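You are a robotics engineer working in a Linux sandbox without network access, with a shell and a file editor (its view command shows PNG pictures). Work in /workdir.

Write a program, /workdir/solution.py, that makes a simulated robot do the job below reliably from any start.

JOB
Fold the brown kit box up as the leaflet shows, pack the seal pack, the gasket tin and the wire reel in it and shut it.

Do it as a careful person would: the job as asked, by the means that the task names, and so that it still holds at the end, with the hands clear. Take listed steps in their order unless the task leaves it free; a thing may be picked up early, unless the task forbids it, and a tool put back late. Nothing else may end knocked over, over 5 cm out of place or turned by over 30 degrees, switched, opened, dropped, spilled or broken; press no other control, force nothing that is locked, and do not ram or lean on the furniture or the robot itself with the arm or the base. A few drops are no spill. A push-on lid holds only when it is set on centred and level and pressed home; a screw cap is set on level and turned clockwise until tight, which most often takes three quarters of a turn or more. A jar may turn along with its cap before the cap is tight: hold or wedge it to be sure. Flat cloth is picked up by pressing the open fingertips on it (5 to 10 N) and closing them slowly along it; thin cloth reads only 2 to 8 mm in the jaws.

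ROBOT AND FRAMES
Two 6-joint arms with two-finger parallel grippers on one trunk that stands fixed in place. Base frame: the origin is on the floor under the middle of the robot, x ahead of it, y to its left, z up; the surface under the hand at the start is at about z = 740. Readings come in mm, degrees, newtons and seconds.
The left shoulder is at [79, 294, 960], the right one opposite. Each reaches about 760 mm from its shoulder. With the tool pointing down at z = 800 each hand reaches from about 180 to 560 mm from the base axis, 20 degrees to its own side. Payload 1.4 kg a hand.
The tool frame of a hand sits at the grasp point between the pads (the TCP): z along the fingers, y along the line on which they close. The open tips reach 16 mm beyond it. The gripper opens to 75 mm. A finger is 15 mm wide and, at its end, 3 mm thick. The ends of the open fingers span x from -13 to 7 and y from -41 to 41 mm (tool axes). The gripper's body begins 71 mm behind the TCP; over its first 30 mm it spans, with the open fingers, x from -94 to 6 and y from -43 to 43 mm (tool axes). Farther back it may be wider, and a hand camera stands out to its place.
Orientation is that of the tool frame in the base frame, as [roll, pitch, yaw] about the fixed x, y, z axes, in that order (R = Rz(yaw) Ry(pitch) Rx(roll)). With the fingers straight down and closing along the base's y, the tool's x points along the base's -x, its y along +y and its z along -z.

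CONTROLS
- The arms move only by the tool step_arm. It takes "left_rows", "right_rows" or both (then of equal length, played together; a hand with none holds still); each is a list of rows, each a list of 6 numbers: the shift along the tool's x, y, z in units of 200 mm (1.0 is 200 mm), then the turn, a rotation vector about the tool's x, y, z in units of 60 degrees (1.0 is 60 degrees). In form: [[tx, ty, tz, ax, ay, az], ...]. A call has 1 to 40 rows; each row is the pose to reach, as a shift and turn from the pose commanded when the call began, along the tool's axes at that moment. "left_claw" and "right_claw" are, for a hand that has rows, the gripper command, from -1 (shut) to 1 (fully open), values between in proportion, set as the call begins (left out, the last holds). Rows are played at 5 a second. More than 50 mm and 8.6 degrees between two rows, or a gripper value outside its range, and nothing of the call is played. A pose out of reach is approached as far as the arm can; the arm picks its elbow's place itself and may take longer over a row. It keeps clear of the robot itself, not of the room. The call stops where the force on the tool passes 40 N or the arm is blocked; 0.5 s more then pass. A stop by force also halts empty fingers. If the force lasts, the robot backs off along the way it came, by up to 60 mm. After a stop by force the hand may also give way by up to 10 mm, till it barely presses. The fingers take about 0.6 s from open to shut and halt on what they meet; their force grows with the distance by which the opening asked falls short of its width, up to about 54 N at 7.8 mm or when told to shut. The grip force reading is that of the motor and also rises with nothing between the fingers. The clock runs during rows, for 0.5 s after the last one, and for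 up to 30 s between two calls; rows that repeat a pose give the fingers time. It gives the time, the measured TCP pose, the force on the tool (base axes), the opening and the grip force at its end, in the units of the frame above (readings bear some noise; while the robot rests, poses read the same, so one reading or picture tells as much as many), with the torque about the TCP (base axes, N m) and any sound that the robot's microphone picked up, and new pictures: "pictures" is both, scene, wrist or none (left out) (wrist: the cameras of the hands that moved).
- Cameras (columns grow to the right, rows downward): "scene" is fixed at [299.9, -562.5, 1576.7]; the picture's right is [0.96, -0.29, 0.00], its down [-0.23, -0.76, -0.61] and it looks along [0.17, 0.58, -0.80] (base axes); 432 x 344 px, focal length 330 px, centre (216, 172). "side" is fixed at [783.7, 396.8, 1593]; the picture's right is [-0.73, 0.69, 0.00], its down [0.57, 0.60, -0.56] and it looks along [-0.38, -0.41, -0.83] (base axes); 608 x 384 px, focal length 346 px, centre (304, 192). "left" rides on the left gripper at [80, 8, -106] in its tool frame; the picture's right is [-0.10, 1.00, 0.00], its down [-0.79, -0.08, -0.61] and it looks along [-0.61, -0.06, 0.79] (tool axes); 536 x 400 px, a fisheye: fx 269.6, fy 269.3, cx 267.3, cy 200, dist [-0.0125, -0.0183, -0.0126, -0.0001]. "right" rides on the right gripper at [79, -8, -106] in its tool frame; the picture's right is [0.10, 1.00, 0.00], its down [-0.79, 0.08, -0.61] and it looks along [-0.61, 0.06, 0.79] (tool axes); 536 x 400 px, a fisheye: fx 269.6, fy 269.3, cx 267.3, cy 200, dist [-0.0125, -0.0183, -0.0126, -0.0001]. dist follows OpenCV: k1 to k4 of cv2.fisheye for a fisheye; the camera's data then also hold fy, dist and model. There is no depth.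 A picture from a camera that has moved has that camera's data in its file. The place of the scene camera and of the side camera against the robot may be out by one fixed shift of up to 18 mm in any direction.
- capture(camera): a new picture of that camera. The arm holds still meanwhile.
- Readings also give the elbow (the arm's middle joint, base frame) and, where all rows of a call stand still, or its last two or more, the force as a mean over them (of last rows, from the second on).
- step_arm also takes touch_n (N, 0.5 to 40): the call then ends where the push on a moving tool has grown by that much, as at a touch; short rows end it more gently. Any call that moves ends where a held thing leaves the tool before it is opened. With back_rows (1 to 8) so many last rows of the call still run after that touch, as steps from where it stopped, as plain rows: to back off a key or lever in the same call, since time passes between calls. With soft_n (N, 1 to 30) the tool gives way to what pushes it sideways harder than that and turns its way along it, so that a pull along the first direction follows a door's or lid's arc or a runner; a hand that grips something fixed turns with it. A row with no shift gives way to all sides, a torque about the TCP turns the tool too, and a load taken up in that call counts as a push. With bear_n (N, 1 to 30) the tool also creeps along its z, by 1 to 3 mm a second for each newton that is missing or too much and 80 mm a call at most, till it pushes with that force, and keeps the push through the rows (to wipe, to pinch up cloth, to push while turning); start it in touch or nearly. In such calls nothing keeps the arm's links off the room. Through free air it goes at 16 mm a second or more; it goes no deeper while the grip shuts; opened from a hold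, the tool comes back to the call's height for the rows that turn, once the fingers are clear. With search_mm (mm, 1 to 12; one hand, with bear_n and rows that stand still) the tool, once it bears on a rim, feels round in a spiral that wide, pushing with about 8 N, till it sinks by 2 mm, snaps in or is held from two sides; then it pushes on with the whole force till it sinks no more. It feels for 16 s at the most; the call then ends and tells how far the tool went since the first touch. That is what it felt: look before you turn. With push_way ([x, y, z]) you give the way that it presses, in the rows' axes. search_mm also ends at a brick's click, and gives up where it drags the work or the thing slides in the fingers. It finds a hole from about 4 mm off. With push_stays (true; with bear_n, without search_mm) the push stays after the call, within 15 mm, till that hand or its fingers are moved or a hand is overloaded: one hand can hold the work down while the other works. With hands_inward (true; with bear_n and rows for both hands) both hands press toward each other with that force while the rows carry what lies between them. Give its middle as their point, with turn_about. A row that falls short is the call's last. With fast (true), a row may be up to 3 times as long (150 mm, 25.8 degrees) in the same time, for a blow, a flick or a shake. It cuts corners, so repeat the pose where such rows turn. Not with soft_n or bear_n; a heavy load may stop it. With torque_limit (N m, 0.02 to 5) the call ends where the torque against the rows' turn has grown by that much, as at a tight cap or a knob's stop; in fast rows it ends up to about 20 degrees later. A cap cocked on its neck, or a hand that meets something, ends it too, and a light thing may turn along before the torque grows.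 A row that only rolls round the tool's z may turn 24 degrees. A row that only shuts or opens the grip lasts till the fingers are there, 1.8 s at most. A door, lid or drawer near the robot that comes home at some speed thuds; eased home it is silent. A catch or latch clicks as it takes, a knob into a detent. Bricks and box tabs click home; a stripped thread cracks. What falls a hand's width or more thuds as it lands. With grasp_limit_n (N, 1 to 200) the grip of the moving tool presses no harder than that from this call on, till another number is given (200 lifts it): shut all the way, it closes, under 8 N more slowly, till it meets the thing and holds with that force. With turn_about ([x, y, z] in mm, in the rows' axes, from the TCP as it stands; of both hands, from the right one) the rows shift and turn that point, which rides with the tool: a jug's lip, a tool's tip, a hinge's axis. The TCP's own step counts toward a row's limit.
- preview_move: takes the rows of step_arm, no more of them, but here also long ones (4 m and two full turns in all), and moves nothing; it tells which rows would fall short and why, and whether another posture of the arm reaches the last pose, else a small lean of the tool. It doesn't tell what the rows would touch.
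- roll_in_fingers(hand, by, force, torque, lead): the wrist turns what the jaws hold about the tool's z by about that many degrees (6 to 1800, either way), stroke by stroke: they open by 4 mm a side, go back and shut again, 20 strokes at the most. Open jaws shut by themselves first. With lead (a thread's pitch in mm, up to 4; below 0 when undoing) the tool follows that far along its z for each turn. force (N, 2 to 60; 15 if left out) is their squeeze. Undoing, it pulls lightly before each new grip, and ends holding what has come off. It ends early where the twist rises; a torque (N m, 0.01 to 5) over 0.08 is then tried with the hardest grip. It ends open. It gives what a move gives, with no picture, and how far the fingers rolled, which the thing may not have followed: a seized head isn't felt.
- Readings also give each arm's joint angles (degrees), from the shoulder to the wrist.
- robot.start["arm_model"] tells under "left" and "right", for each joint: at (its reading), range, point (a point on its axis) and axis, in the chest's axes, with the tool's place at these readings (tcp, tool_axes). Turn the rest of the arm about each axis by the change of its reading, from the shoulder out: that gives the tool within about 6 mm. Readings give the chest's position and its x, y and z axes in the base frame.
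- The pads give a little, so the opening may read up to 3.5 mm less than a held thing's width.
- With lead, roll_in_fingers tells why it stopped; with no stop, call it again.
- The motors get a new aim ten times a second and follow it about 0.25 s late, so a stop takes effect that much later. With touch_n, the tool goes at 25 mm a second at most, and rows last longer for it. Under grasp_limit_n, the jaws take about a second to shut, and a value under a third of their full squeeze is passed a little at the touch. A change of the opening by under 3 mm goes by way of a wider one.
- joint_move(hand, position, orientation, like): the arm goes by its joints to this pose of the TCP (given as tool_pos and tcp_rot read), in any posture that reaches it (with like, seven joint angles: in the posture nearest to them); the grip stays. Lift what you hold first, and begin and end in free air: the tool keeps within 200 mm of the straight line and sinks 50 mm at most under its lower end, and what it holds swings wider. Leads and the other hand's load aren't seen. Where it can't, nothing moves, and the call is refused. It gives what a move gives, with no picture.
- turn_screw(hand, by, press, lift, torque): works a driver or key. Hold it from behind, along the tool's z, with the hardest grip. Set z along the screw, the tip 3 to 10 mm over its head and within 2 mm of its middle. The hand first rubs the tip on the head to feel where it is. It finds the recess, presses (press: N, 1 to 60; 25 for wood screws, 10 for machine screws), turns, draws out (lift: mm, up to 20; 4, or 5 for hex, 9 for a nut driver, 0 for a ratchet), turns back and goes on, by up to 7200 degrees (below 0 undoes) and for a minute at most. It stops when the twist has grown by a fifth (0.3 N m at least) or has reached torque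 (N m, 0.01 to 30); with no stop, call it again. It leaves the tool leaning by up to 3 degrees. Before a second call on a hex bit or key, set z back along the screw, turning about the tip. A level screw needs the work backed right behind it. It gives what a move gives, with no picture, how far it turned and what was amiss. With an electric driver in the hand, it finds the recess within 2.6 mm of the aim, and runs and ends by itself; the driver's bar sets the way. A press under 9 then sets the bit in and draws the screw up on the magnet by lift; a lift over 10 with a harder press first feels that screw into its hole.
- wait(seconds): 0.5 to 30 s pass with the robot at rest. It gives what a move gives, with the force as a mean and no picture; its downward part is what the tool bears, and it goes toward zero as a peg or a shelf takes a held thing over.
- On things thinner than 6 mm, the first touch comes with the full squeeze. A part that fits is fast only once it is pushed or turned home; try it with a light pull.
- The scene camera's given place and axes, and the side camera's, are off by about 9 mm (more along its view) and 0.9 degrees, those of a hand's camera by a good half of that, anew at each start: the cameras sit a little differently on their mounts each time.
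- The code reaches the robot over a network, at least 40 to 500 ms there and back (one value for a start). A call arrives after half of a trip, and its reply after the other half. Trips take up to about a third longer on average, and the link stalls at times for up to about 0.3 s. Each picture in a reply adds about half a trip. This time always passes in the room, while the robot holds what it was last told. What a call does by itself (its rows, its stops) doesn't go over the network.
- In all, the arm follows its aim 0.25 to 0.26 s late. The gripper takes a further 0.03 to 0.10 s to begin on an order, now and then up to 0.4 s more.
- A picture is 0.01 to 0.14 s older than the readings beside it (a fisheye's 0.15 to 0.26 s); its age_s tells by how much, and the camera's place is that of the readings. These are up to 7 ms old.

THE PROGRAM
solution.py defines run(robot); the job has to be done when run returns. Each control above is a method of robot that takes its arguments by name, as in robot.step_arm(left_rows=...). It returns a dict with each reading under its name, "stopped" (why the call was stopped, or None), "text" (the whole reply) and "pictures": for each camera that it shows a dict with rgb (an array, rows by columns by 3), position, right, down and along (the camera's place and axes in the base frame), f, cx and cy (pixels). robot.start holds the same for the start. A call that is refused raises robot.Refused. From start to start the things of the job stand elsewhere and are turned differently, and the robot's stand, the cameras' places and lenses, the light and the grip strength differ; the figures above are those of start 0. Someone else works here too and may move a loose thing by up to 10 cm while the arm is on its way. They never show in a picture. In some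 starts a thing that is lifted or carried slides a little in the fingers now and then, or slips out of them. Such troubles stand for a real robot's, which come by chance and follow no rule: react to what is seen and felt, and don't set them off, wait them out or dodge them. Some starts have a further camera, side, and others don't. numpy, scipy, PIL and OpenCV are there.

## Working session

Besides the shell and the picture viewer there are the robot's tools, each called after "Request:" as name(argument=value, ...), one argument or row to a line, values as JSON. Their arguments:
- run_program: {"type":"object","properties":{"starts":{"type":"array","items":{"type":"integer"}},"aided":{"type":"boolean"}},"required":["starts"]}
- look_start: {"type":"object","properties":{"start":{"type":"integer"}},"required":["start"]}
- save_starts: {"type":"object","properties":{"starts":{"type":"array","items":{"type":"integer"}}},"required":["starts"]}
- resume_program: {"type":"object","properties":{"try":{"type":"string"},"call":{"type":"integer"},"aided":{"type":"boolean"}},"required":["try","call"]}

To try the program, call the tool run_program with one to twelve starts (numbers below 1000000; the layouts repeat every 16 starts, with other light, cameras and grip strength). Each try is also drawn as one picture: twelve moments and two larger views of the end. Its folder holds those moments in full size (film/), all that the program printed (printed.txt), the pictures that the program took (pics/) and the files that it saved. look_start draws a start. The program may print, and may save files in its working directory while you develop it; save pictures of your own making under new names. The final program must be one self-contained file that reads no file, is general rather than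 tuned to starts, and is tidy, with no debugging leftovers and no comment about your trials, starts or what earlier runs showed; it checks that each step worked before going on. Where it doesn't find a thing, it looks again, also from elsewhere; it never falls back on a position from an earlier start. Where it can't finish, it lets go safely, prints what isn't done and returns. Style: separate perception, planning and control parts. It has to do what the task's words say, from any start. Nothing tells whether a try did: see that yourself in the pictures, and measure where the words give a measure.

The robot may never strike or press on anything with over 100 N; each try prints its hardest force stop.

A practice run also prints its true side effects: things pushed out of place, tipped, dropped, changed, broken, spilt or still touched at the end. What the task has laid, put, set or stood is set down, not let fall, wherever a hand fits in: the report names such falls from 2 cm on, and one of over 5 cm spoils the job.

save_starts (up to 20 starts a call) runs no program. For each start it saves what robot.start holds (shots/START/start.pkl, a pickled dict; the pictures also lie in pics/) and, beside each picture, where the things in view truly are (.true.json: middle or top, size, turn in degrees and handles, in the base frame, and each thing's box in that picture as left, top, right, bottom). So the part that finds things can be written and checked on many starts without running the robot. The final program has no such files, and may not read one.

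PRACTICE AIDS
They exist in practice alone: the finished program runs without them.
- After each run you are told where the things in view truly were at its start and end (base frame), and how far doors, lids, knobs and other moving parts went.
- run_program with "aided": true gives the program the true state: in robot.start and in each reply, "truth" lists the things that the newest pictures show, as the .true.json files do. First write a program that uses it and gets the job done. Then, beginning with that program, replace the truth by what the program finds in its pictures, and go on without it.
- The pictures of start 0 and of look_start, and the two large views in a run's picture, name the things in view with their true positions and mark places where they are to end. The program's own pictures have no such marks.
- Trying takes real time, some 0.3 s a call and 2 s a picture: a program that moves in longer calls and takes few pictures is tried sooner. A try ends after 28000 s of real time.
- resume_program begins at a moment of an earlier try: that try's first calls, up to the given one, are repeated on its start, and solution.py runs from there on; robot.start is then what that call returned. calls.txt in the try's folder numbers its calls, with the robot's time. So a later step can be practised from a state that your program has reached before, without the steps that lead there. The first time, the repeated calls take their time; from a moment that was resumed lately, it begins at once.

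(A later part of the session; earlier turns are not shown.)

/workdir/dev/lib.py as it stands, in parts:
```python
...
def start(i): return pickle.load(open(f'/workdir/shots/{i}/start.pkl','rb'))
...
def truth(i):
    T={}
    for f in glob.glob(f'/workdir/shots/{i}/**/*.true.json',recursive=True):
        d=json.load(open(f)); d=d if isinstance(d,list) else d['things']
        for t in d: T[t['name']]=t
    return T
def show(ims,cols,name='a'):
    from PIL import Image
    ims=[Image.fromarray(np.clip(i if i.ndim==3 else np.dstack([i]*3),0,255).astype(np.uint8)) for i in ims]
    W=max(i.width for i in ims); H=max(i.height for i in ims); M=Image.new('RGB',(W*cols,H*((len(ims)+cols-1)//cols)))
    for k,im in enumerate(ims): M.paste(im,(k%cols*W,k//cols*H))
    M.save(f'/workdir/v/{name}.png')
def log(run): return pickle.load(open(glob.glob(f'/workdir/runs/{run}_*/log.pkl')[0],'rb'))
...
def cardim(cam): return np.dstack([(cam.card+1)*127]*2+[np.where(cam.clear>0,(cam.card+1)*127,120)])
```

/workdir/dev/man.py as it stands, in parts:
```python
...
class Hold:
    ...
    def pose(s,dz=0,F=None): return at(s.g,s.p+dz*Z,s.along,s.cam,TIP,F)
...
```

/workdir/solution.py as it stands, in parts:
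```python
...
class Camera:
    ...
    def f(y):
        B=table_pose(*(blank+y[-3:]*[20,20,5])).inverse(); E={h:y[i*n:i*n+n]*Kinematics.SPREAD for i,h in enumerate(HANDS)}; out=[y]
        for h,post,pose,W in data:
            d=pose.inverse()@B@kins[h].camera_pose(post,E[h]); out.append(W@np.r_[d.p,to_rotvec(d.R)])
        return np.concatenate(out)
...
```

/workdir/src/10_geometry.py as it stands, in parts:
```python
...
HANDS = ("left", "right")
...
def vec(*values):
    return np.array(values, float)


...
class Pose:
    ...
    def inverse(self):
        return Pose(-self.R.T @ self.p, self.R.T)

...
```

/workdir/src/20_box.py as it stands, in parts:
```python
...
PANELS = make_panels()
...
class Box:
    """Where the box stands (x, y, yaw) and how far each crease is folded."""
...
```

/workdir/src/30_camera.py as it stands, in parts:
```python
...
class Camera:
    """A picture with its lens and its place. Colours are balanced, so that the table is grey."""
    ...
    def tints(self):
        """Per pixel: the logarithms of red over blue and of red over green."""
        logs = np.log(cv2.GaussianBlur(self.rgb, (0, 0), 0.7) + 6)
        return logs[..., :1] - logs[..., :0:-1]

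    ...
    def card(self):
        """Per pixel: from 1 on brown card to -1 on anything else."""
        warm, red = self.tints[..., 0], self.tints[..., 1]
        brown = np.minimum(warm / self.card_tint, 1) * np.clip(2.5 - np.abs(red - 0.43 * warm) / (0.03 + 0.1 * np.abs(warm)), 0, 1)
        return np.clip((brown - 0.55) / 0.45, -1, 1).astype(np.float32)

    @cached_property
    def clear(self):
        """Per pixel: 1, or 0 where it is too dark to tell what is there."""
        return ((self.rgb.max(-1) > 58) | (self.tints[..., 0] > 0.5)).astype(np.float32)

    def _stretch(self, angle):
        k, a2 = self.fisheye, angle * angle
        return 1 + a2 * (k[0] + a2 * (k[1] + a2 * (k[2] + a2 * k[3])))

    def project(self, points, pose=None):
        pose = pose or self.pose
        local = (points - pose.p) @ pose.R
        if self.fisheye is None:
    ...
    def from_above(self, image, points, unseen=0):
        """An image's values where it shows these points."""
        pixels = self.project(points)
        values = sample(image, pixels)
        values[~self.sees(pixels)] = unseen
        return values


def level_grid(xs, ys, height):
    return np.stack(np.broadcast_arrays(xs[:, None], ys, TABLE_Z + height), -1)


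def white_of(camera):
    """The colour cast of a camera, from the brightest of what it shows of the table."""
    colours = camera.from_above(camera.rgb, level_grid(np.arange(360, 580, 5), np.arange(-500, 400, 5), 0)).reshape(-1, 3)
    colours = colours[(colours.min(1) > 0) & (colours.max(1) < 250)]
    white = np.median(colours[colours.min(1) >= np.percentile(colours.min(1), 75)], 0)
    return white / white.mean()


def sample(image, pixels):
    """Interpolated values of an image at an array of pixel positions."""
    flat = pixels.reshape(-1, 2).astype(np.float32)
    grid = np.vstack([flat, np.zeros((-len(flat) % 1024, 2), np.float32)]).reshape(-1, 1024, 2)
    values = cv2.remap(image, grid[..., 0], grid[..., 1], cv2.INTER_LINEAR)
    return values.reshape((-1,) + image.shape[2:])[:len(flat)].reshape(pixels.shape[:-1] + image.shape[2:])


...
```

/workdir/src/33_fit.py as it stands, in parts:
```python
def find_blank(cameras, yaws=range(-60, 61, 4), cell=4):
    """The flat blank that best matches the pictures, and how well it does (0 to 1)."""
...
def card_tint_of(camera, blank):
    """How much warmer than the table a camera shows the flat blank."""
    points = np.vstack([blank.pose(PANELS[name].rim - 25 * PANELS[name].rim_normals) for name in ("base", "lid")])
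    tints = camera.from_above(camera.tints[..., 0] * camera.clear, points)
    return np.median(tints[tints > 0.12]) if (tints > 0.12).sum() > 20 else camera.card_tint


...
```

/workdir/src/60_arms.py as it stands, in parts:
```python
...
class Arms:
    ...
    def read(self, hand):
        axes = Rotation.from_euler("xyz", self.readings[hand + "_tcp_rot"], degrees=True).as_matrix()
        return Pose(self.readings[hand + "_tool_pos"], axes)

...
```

View /workdir/v/a.png

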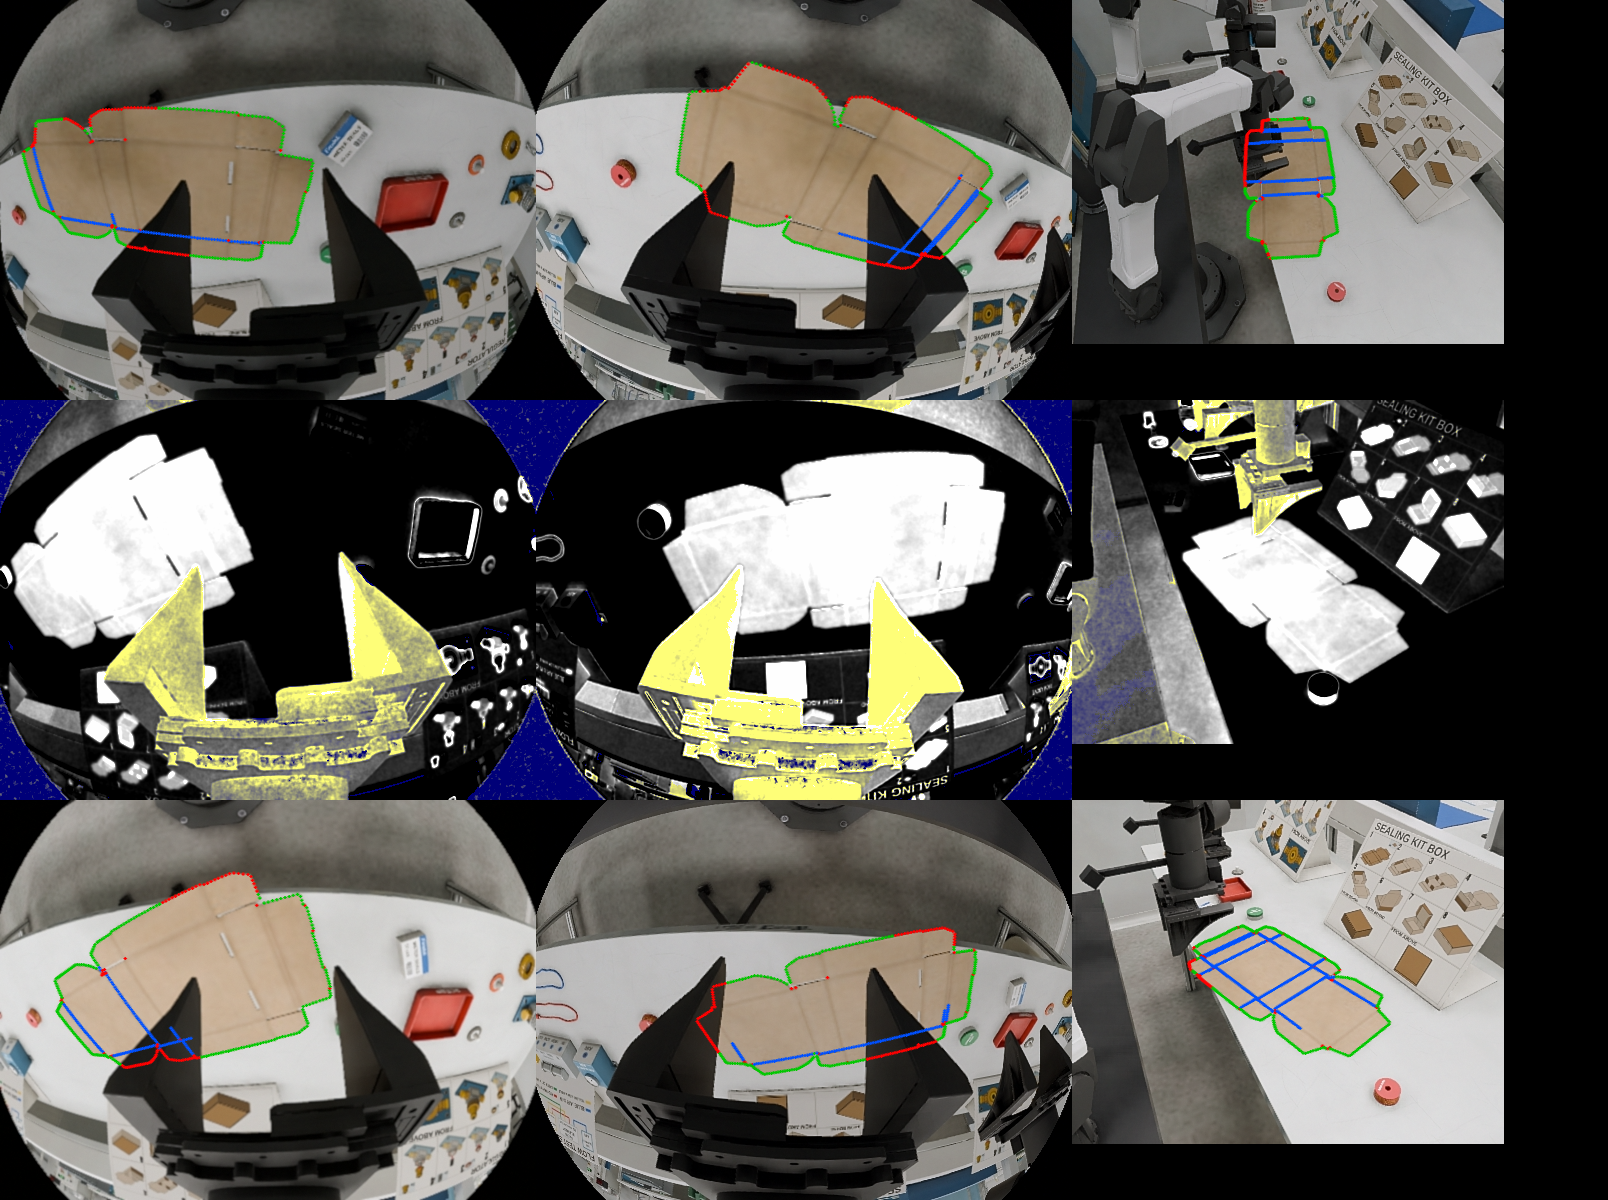

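```bash
cd /workdir; cat > /tmp/m.py <<'E'
exec(open('/workdir/dev/lib.py').read())
np.set_printoptions(precision=2)
ims=[]
for i in range(16):
    s=start(i); T=truth(i)['brown kit box']; tb=Box(dict(x=T['centre'][0],y=T['centre'][1],yaw=T['yaw']%360-180)); out=f'{i} '
    for k in ('left','right','scene'):
        p=s['pictures'][k]; w=white_of(Camera(p)); c=Camera(p,None,w)
        pts=np.vstack([tb.pose(PANELS[n].rim-45*PANELS[n].rim_normals) for n in ('base','lid')]); t=c.from_above(c.tints,pts); ok=c.from_above(c.rgb.max(-1),pts)>90
        out+=f"| {np.median(t[ok],0)} L{np.median(c.from_above(c.rgb.max(-1),pts)[ok]):.0f} "
        if k!='scene': f=c.rgb[335:345,230:300].reshape(-1,3).mean(0); g=c.rgb[245:265,150:175].reshape(-1,3).mean(0); out+=f'{f.round()} {g.round()}'
        if (i,k) in ((1,'left'),(5,'left'),(12,'left')): ims+= [p['rgb'],c.rgb,cardim(c)]
    print(out)
show(ims,3)
E
python3 /tmp/m.py
```

```text
0 | [0.4  0.15] L148 [7. 7. 6.] [19. 19. 17.]| [0.38 0.15] L170 [9. 9. 9.] [28. 27. 24.]| [0.39 0.15] L151 
1 | [0.01 0.01] L214 [29. 33. 37.] [36. 40. 42.]| [0.24 0.1 ] L209 [78. 74. 69.] [49. 48. 44.]| [0.24 0.1 ] L219 
2 | [0.32 0.13] L184 [116. 104.  88.] [32. 32. 29.]| [0.35 0.14] L184 [96. 94. 90.] [37. 36. 32.]| [0.34 0.14] L164 
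3 | [0.37 0.15] L162 [15. 14. 12.] [20. 20. 18.]| [0.37 0.15] L187 [54. 54. 54.] [32. 31. 29.]| [0.37 0.15] L171 
4 | [0.32 0.14] L181 [14. 14. 13.] [28. 27. 25.]| [0.34 0.15] L156 [34. 33. 32.] [25. 24. 21.]| [0.34 0.14] L176 
5 | [0.27 0.12] L195 [42. 41. 38.] [29. 28. 24.]| [0.29 0.13] L205 [30. 29. 26.] [41. 38. 33.]| [0.29 0.13] L196 
6 | [0.29 0.13] L174 [57. 54. 49.] [32. 29. 24.]| [0.31 0.14] L169 [34. 29. 24.] [36. 30. 23.]| [0.29 0.13] L185 
7 | [0.35 0.15] L194 [22. 21. 20.] [27. 26. 23.]| [0.35 0.15] L174 [128. 113.  96.] [38. 34. 29.]| [0.35 0.15] L182 
8 | [0.34 0.14] L164 [15. 15. 14.] [19. 19. 17.]| [0.34 0.14] L166 [12. 13. 12.] [30. 28. 24.]| [0.34 0.14] L180 
9 | [0.27 0.12] L184 [100.  94.  87.] [37. 34. 29.]| [0.27 0.12] L185 [16. 15. 14.] [32. 30. 26.]| [0.27 0.12] L190 
10 | [0.26 0.12] L203 [10. 10.  9.] [34. 33. 30.]| [0.26 0.12] L174 [16. 15. 14.] [40. 36. 31.]| [0.26 0.12] L204 
11 | [0.36 0.15] L176 [87. 85. 82.] [27. 26. 23.]| [0.36 0.15] L171 [30. 28. 26.] [31. 30. 27.]| [0.4  0.16] L173 
12 | [0.26 0.08] L185 [67. 72. 69.] [30. 33. 31.]| [0.28 0.12] L173 [40. 42. 43.] [20. 21. 21.]| [0.27 0.11] L191 
13 | [0.35 0.15] L173 [60. 58. 54.] [26. 24. 22.]| [0.37 0.16] L183 [14. 13. 12.] [37. 32. 27.]| [0.38 0.17] L178 
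14 | [0.34 0.14] L177 [15. 16. 16.] [15. 16. 16.]| [0.34 0.14] L165 [18. 19. 19.] [24. 24. 24.]| [0.35 0.14] L171 
15 | [0.4  0.16] L158 [60. 59. 55.] [29. 28. 24.]| [0.39 0.15] L157 [4. 4. 3.] [38. 34. 28.]| [0.4  0.16] L171 
```

View /workdir/v/a.png

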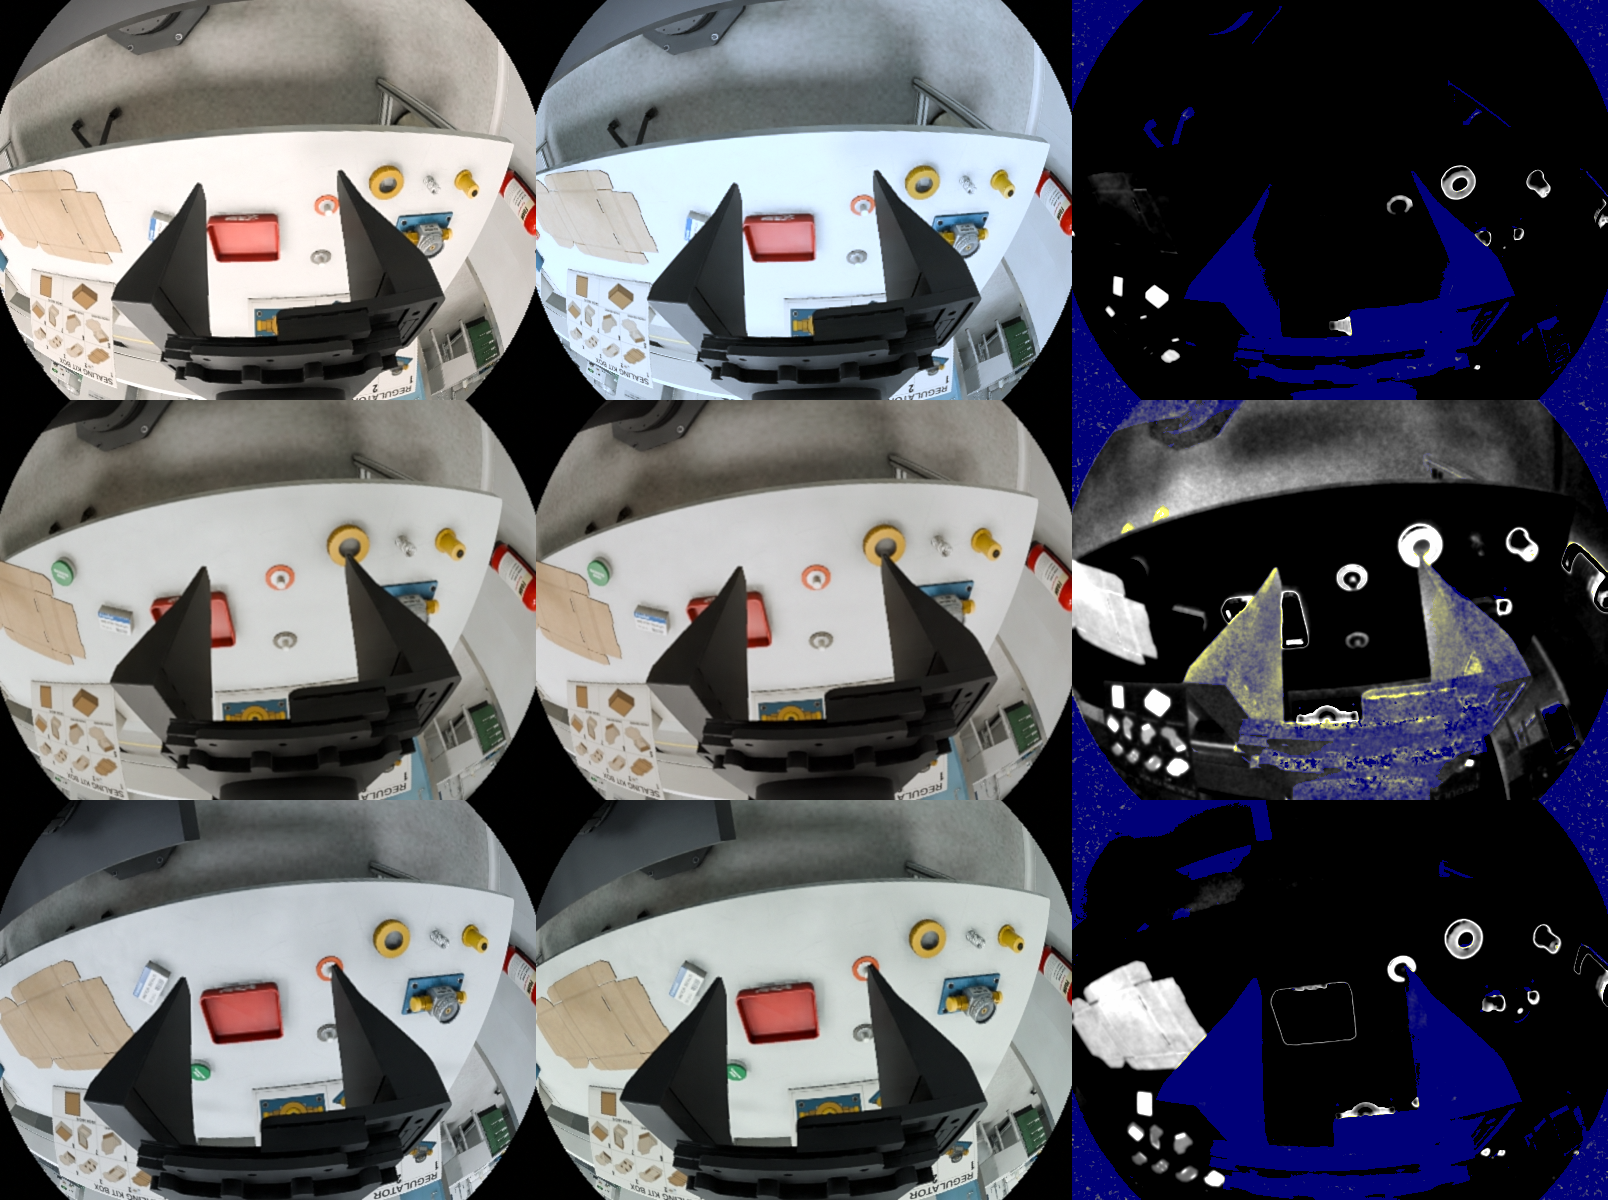

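```bash
cd /workdir; python3 - <<'E'
s=open('src/30_camera.py').read()
a=s.index('        warm, red = self.tints'); b=s.index('    def _stretch')
s=s[:a]+'''        warm, red = self.tints[..., 0], self.tints[..., 1]
        shade = np.log(np.maximum(0.8 * np.percentile(self.brightness, 92) / (self.brightness + 6), 1))
        brown = np.minimum((warm - 0.2 * shade) / self.card_tint, 1)
        brown *= np.clip(2.5 - np.abs(red - 0.42 * warm) / (0.04 + 0.1 * np.abs(warm)), 0, 1)
        return np.clip((brown - 0.5) / 0.4, -1, 1).astype(np.float32)

    @cached_property
    def brightness(self):
        return cv2.GaussianBlur(self.rgb, (0, 0), 0.7).max(-1)

    @cached_property
    def clear(self):
        """Per pixel: 1, or 0 where it is too dark to tell what is there."""
        return ((self.brightness > 0.28 * np.percentile(self.brightness, 92)) | (self.card > 0.5)).astype(np.float32)

'''+s[b:]
a=s.index('def white_of'); b=s.index('def sample')
s=s[:a]+'''def white_of(cameras):
    """The colour cast of one camera, from the table in its pictures; overexposed spots count last."""
    grid = level_grid(np.arange(360, 580, 5), np.arange(-500, 400, 5), 0).reshape(-1, 3)
    colours = []
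    for camera in cameras:
        seen = camera.from_above(camera.rgb, grid)
        seen = seen[seen.min(1) > 0.65 * np.percentile(seen.min(1), 90)]
        logs = np.log(seen / seen.mean(1, keepdims=True))
        typical = np.median(logs[seen.min(1) >= np.percentile(seen.min(1), 75)], 0)
        colours.append(seen[np.abs(logs - typical).max(1) < 0.05])
    colours = np.vstack(colours)
    unclipped = colours[colours.max(1) < 250]
    colours = unclipped if len(unclipped) > 100 else colours
    return np.median(colours / colours.mean(1, keepdims=True), 0)


'''+s[b:]
open('src/30_camera.py','w').write(s)
E
cat > /tmp/m.py <<'E'
exec(open('/workdir/dev/lib.py').read())
ims=[]
for i in range(16):
    s=start(i); T=truth(i)['brown kit box']; tb=vec(*T['centre'][:2],T['yaw']%360-180); out=f'{i} '
    for k in ('left','right','scene'):
        p=s['pictures'][k]; w=white_of([Camera(p)]); c=Camera(p,None,w); b,sc=find_blank([c]); t=card_tint_of(c,b); c=Camera(p,None,w,t)
        f=Fit([c],b,{},(20,3),reaches=(12,8,5,3,3))
        out+=f"| {k[0]} {sc:.2f} {vec(b['x'],b['y'],b['yaw'])-tb} t{t:.2f} q{f.quality:.2f} "
        if (i,k) in ((1,'left'),(6,'right'),(10,'left')): ims.append(cardim(c))
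    if i in (0,1,5,6,10,12): print(out)
s=start(12); W={k:white_of([Camera(s['pictures'][k])]) for k in HANDS}
for r,k in (('029',-1),('031',-1),('031',0),('035',-1),('038',-1),('043',-1)):
    e=[e for e in log(r) if e['cam'] in HANDS][k]; ims.append(cardim(Camera(e['pic'],None,W[e['cam']],.27)))
show(ims,3)
E
python3 /tmp/m.py
```

```text
0 | l 0.81 [  6. -22.   2.] t0.39 q0.88 | r 0.76 [ 2. -2. -2.] t0.38 q0.87 | s 0.72 [22. 14. -2.] t0.38 q0.80 
1 | l 0.41 [-20.   4.  -4.] t0.21 q0.84 | r 0.64 [ 0.  8. -4.] t0.24 q0.90 | s 0.74 [ 0. 36.  0.] t0.24 q0.88 
5 | l 0.41 [10. -8.  3.] t0.27 q0.80 | r 0.78 [-2.  4. -1.] t0.29 q0.78 | s 0.86 [18. 44. -1.] t0.29 q0.82 
6 | l 0.79 [  2. -12.   3.] t0.29 q0.88 | r 0.79 [-6. -8.  3.] t0.30 q0.86 | s 0.89 [-10.  20.  -1.] t0.30 q0.88 
10 | l 0.73 [-3. -9. -2.] t0.26 q0.81 | r 0.64 [-23. -13.   2.] t0.26 q0.88 | s 0.82 [ 5. 19.  2.] t0.26 q0.86 
12 | l 0.69 [ 32. -19.   7.] t0.28 q0.83 | r 0.74 [ 0.  5. -1.] t0.28 q0.89 | s 0.87 [12. -3. -1.] t0.28 q0.81 
```

View /workdir/v/a.png

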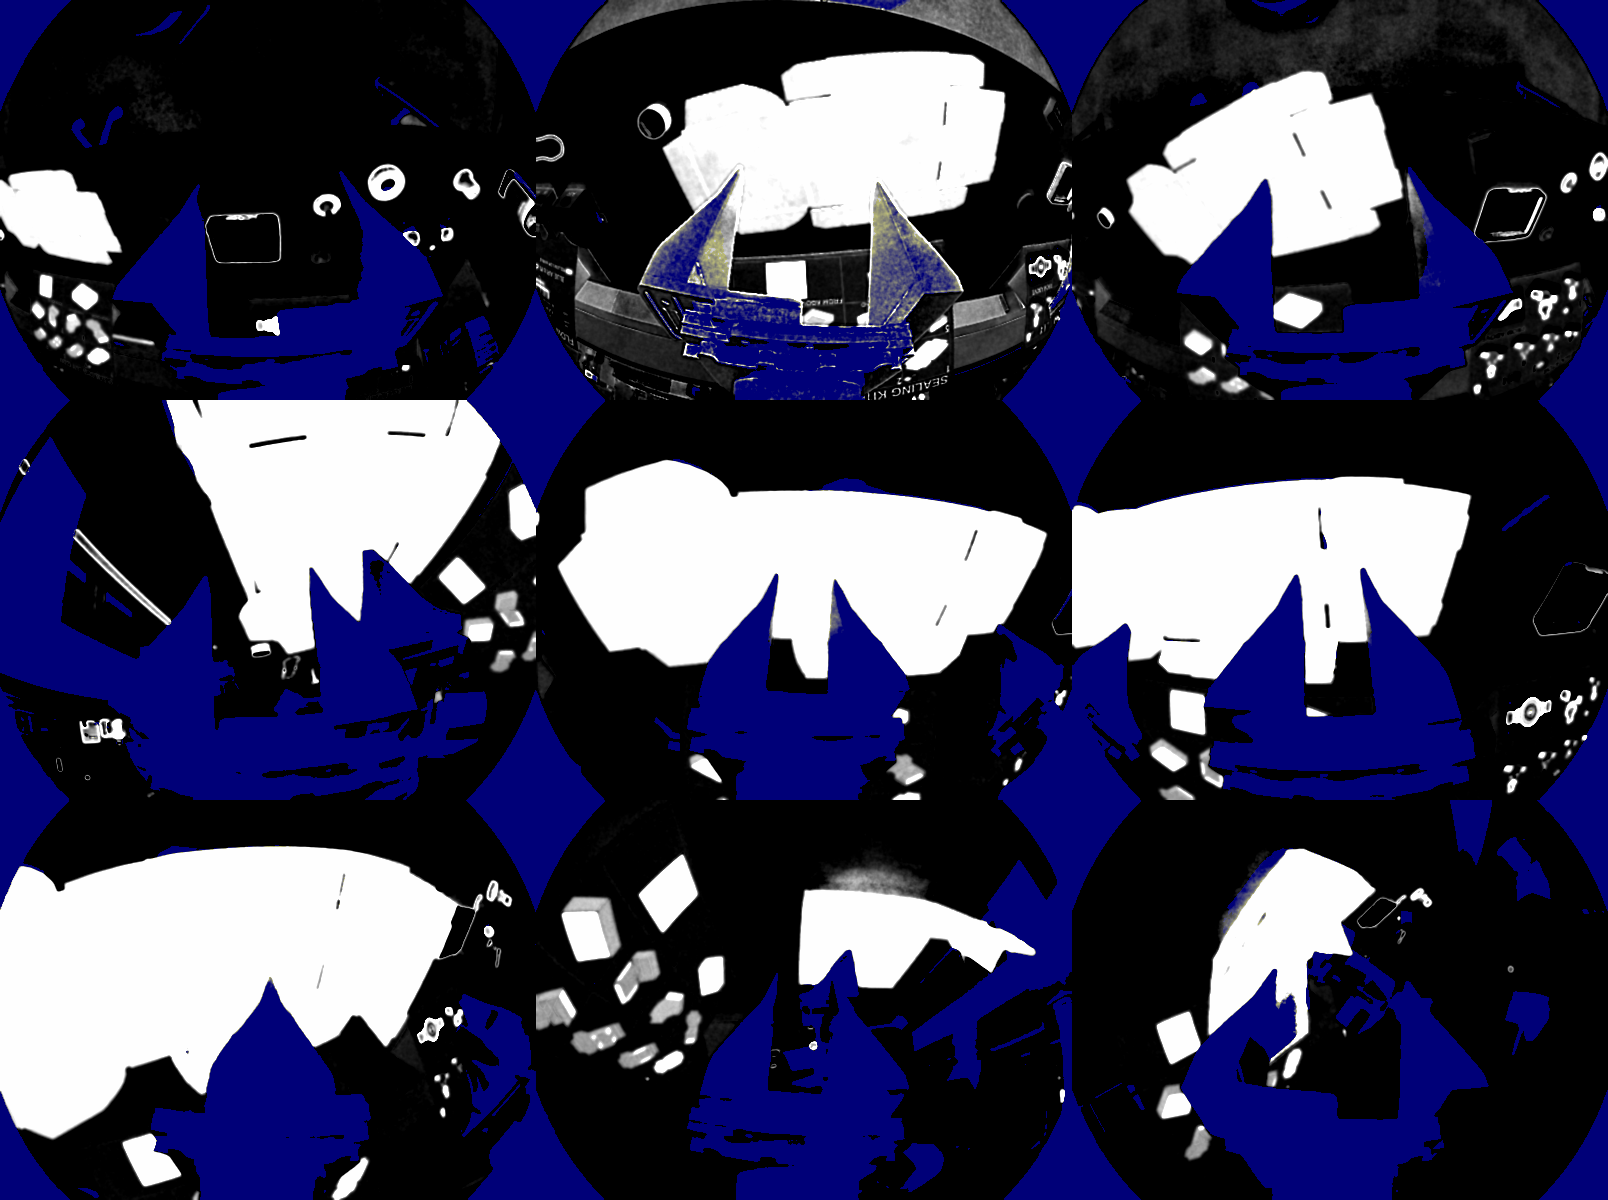

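```bash
cd /workdir; cat > /tmp/m.py <<'E'
exec(open('/workdir/dev/lib.py').read())
ims=[]
xs,ys=np.arange(100,850,3.),np.arange(-750,750,3.)
for i in range(16):
    s=start(i); T=truth(i); t=T['brown kit box']; tb=Box(dict(x=t['centre'][0],y=t['centre'][1],yaw=t['yaw']%360-180))
    if i==0: print([k for k in T if not k.startswith('brown')])
    lf=[v for k,v in T.items() if 'leaflet' in k.lower()]
    print(i,np.round(t['centre'][:2]),round(tb['yaw']),[(np.round(v['centre']).tolist(),np.round(v['size']).tolist(),round(v['yaw'])) for v in lf if abs(v['centre'][1])<300])
    best=None
    for k in ('scene','side'):
        if k not in s['pictures']: continue
        p=s['pictures'][k]; w=white_of([Camera(p)]); c=Camera(p,None,w); b,sc=find_blank([c]); f=Fit([c],b,{},(20,3),reaches=(12,8,5,3,3))
        c.pose=tb.pose@b.pose.inverse()@f.eyes[0]
        if best is None or c.pose.p[0]<best.pose.p[0]: best=c
    im=np.ascontiguousarray(best.from_above(best.rgb,level_grid(xs,ys,0)))
    for x in (400,500,600,700): cv2.line(im,(0,int((x-100)/3)),(500,int((x-100)/3)),(0,0,255) if x==600 else (0,160,0),1)
    for y in (-400,0,250): cv2.line(im,(int((y+750)/3),0),(int((y+750)/3),250),(0,160,0),1)
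    cv2.putText(im,str(i),(5,20),0,.7,(255,255,0),2); ims.append(im)
show(ims,3)
E
python3 /tmp/m.py
```

```text
['seal pack', 'gasket tin', 'wire reel']
0 [478.  70.] -14 []
1 [488. -76.] -4 []
2 [366.  74.] -22 []
3 [ 386. -195.] -31 []
4 [385.  93.] 11 []
5 [474. -52.] -23 []
6 [422. -48.] 13 []
7 [448.  60.] 20 []
8 [412. -82.] 6 []
9 [459.   9.] -8 []
10 [475.  85.] 18 []
11 [325. -53.] 20 []
12 [424.  27.] 5 []
13 [422.  47.] -14 []
14 [472. -63.] -23 []
15 [343. 107.] -15 []
```

View /workdir/v/a.png

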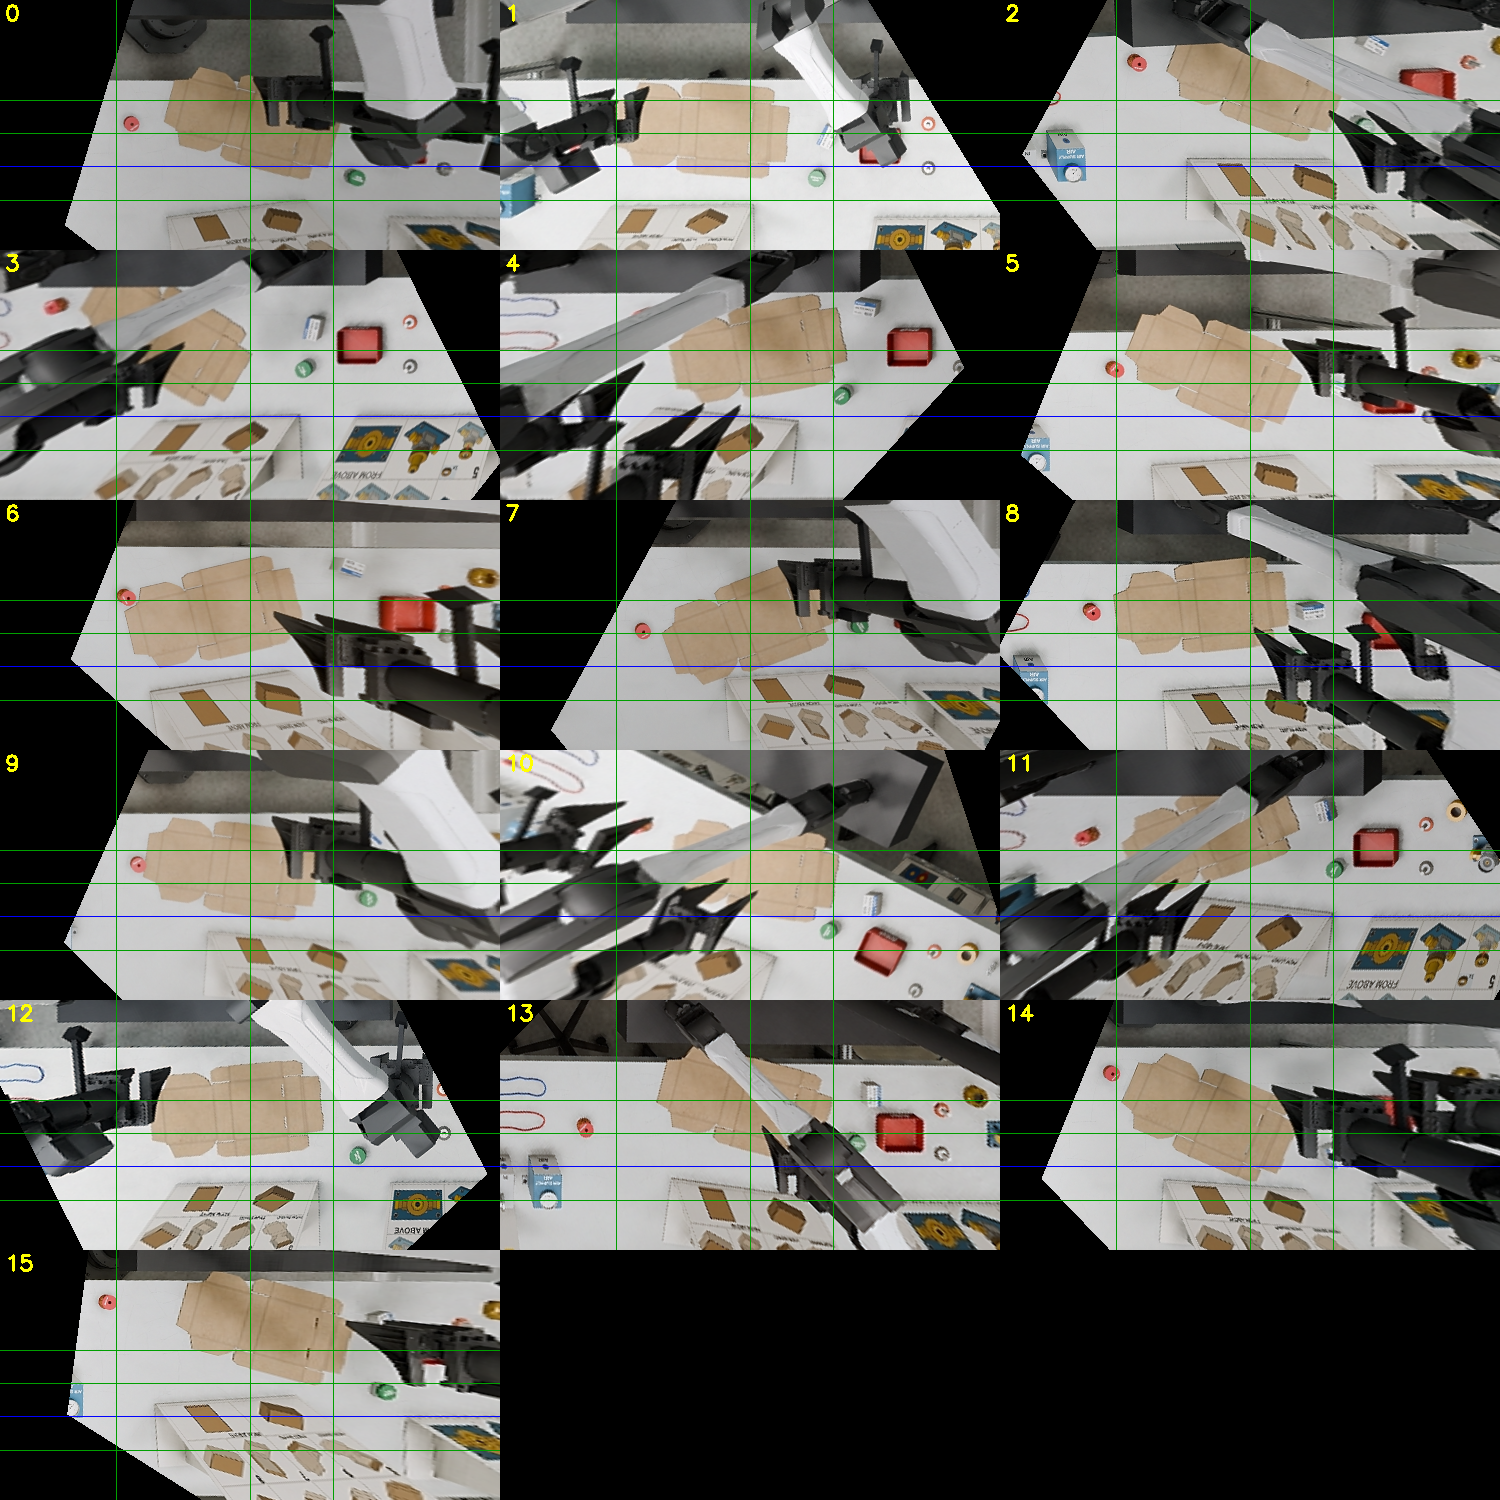

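```bash
cd /workdir; cat > /tmp/m.py <<'E'
exec(open('/workdir/dev/lib.py').read())
ims=[]
xs,ys=np.arange(440,720,1.),np.arange(-400,350,1.)
for i,ks in ((11,('right','side')),(15,('right','side')),(2,('right','side')),(4,('right','left'))):
    s=start(i); T=truth(i); t=T['brown kit box']; tb=Box(dict(x=t['centre'][0],y=t['centre'][1],yaw=t['yaw']%360-180))
    for k in ks:
        if k not in s['pictures']: k='scene'
        if k=='side': k='left'
        p=s['pictures'][k]; w=white_of([Camera(p)]); c=Camera(p,None,w); b,sc=find_blank([c]); f=Fit([c],b,{},(20,3),reaches=(12,8,5,3,3))
        c.pose=tb.pose@b.pose.inverse()@f.eyes[0]
        im=np.ascontiguousarray(c.from_above(c.rgb,level_grid(xs,ys,0)))
        for x in (550,600): im[x-440,::6]=(0,0,255)
        for y in (-300,0,200): im[::6,y+400]=(0,160,0)
        cv2.putText(im,str(i),(5,20),0,.7,(255,255,0),2); ims.append(im)
show(ims,2)
E
python3 /tmp/m.py
```

```text
(no output)
```

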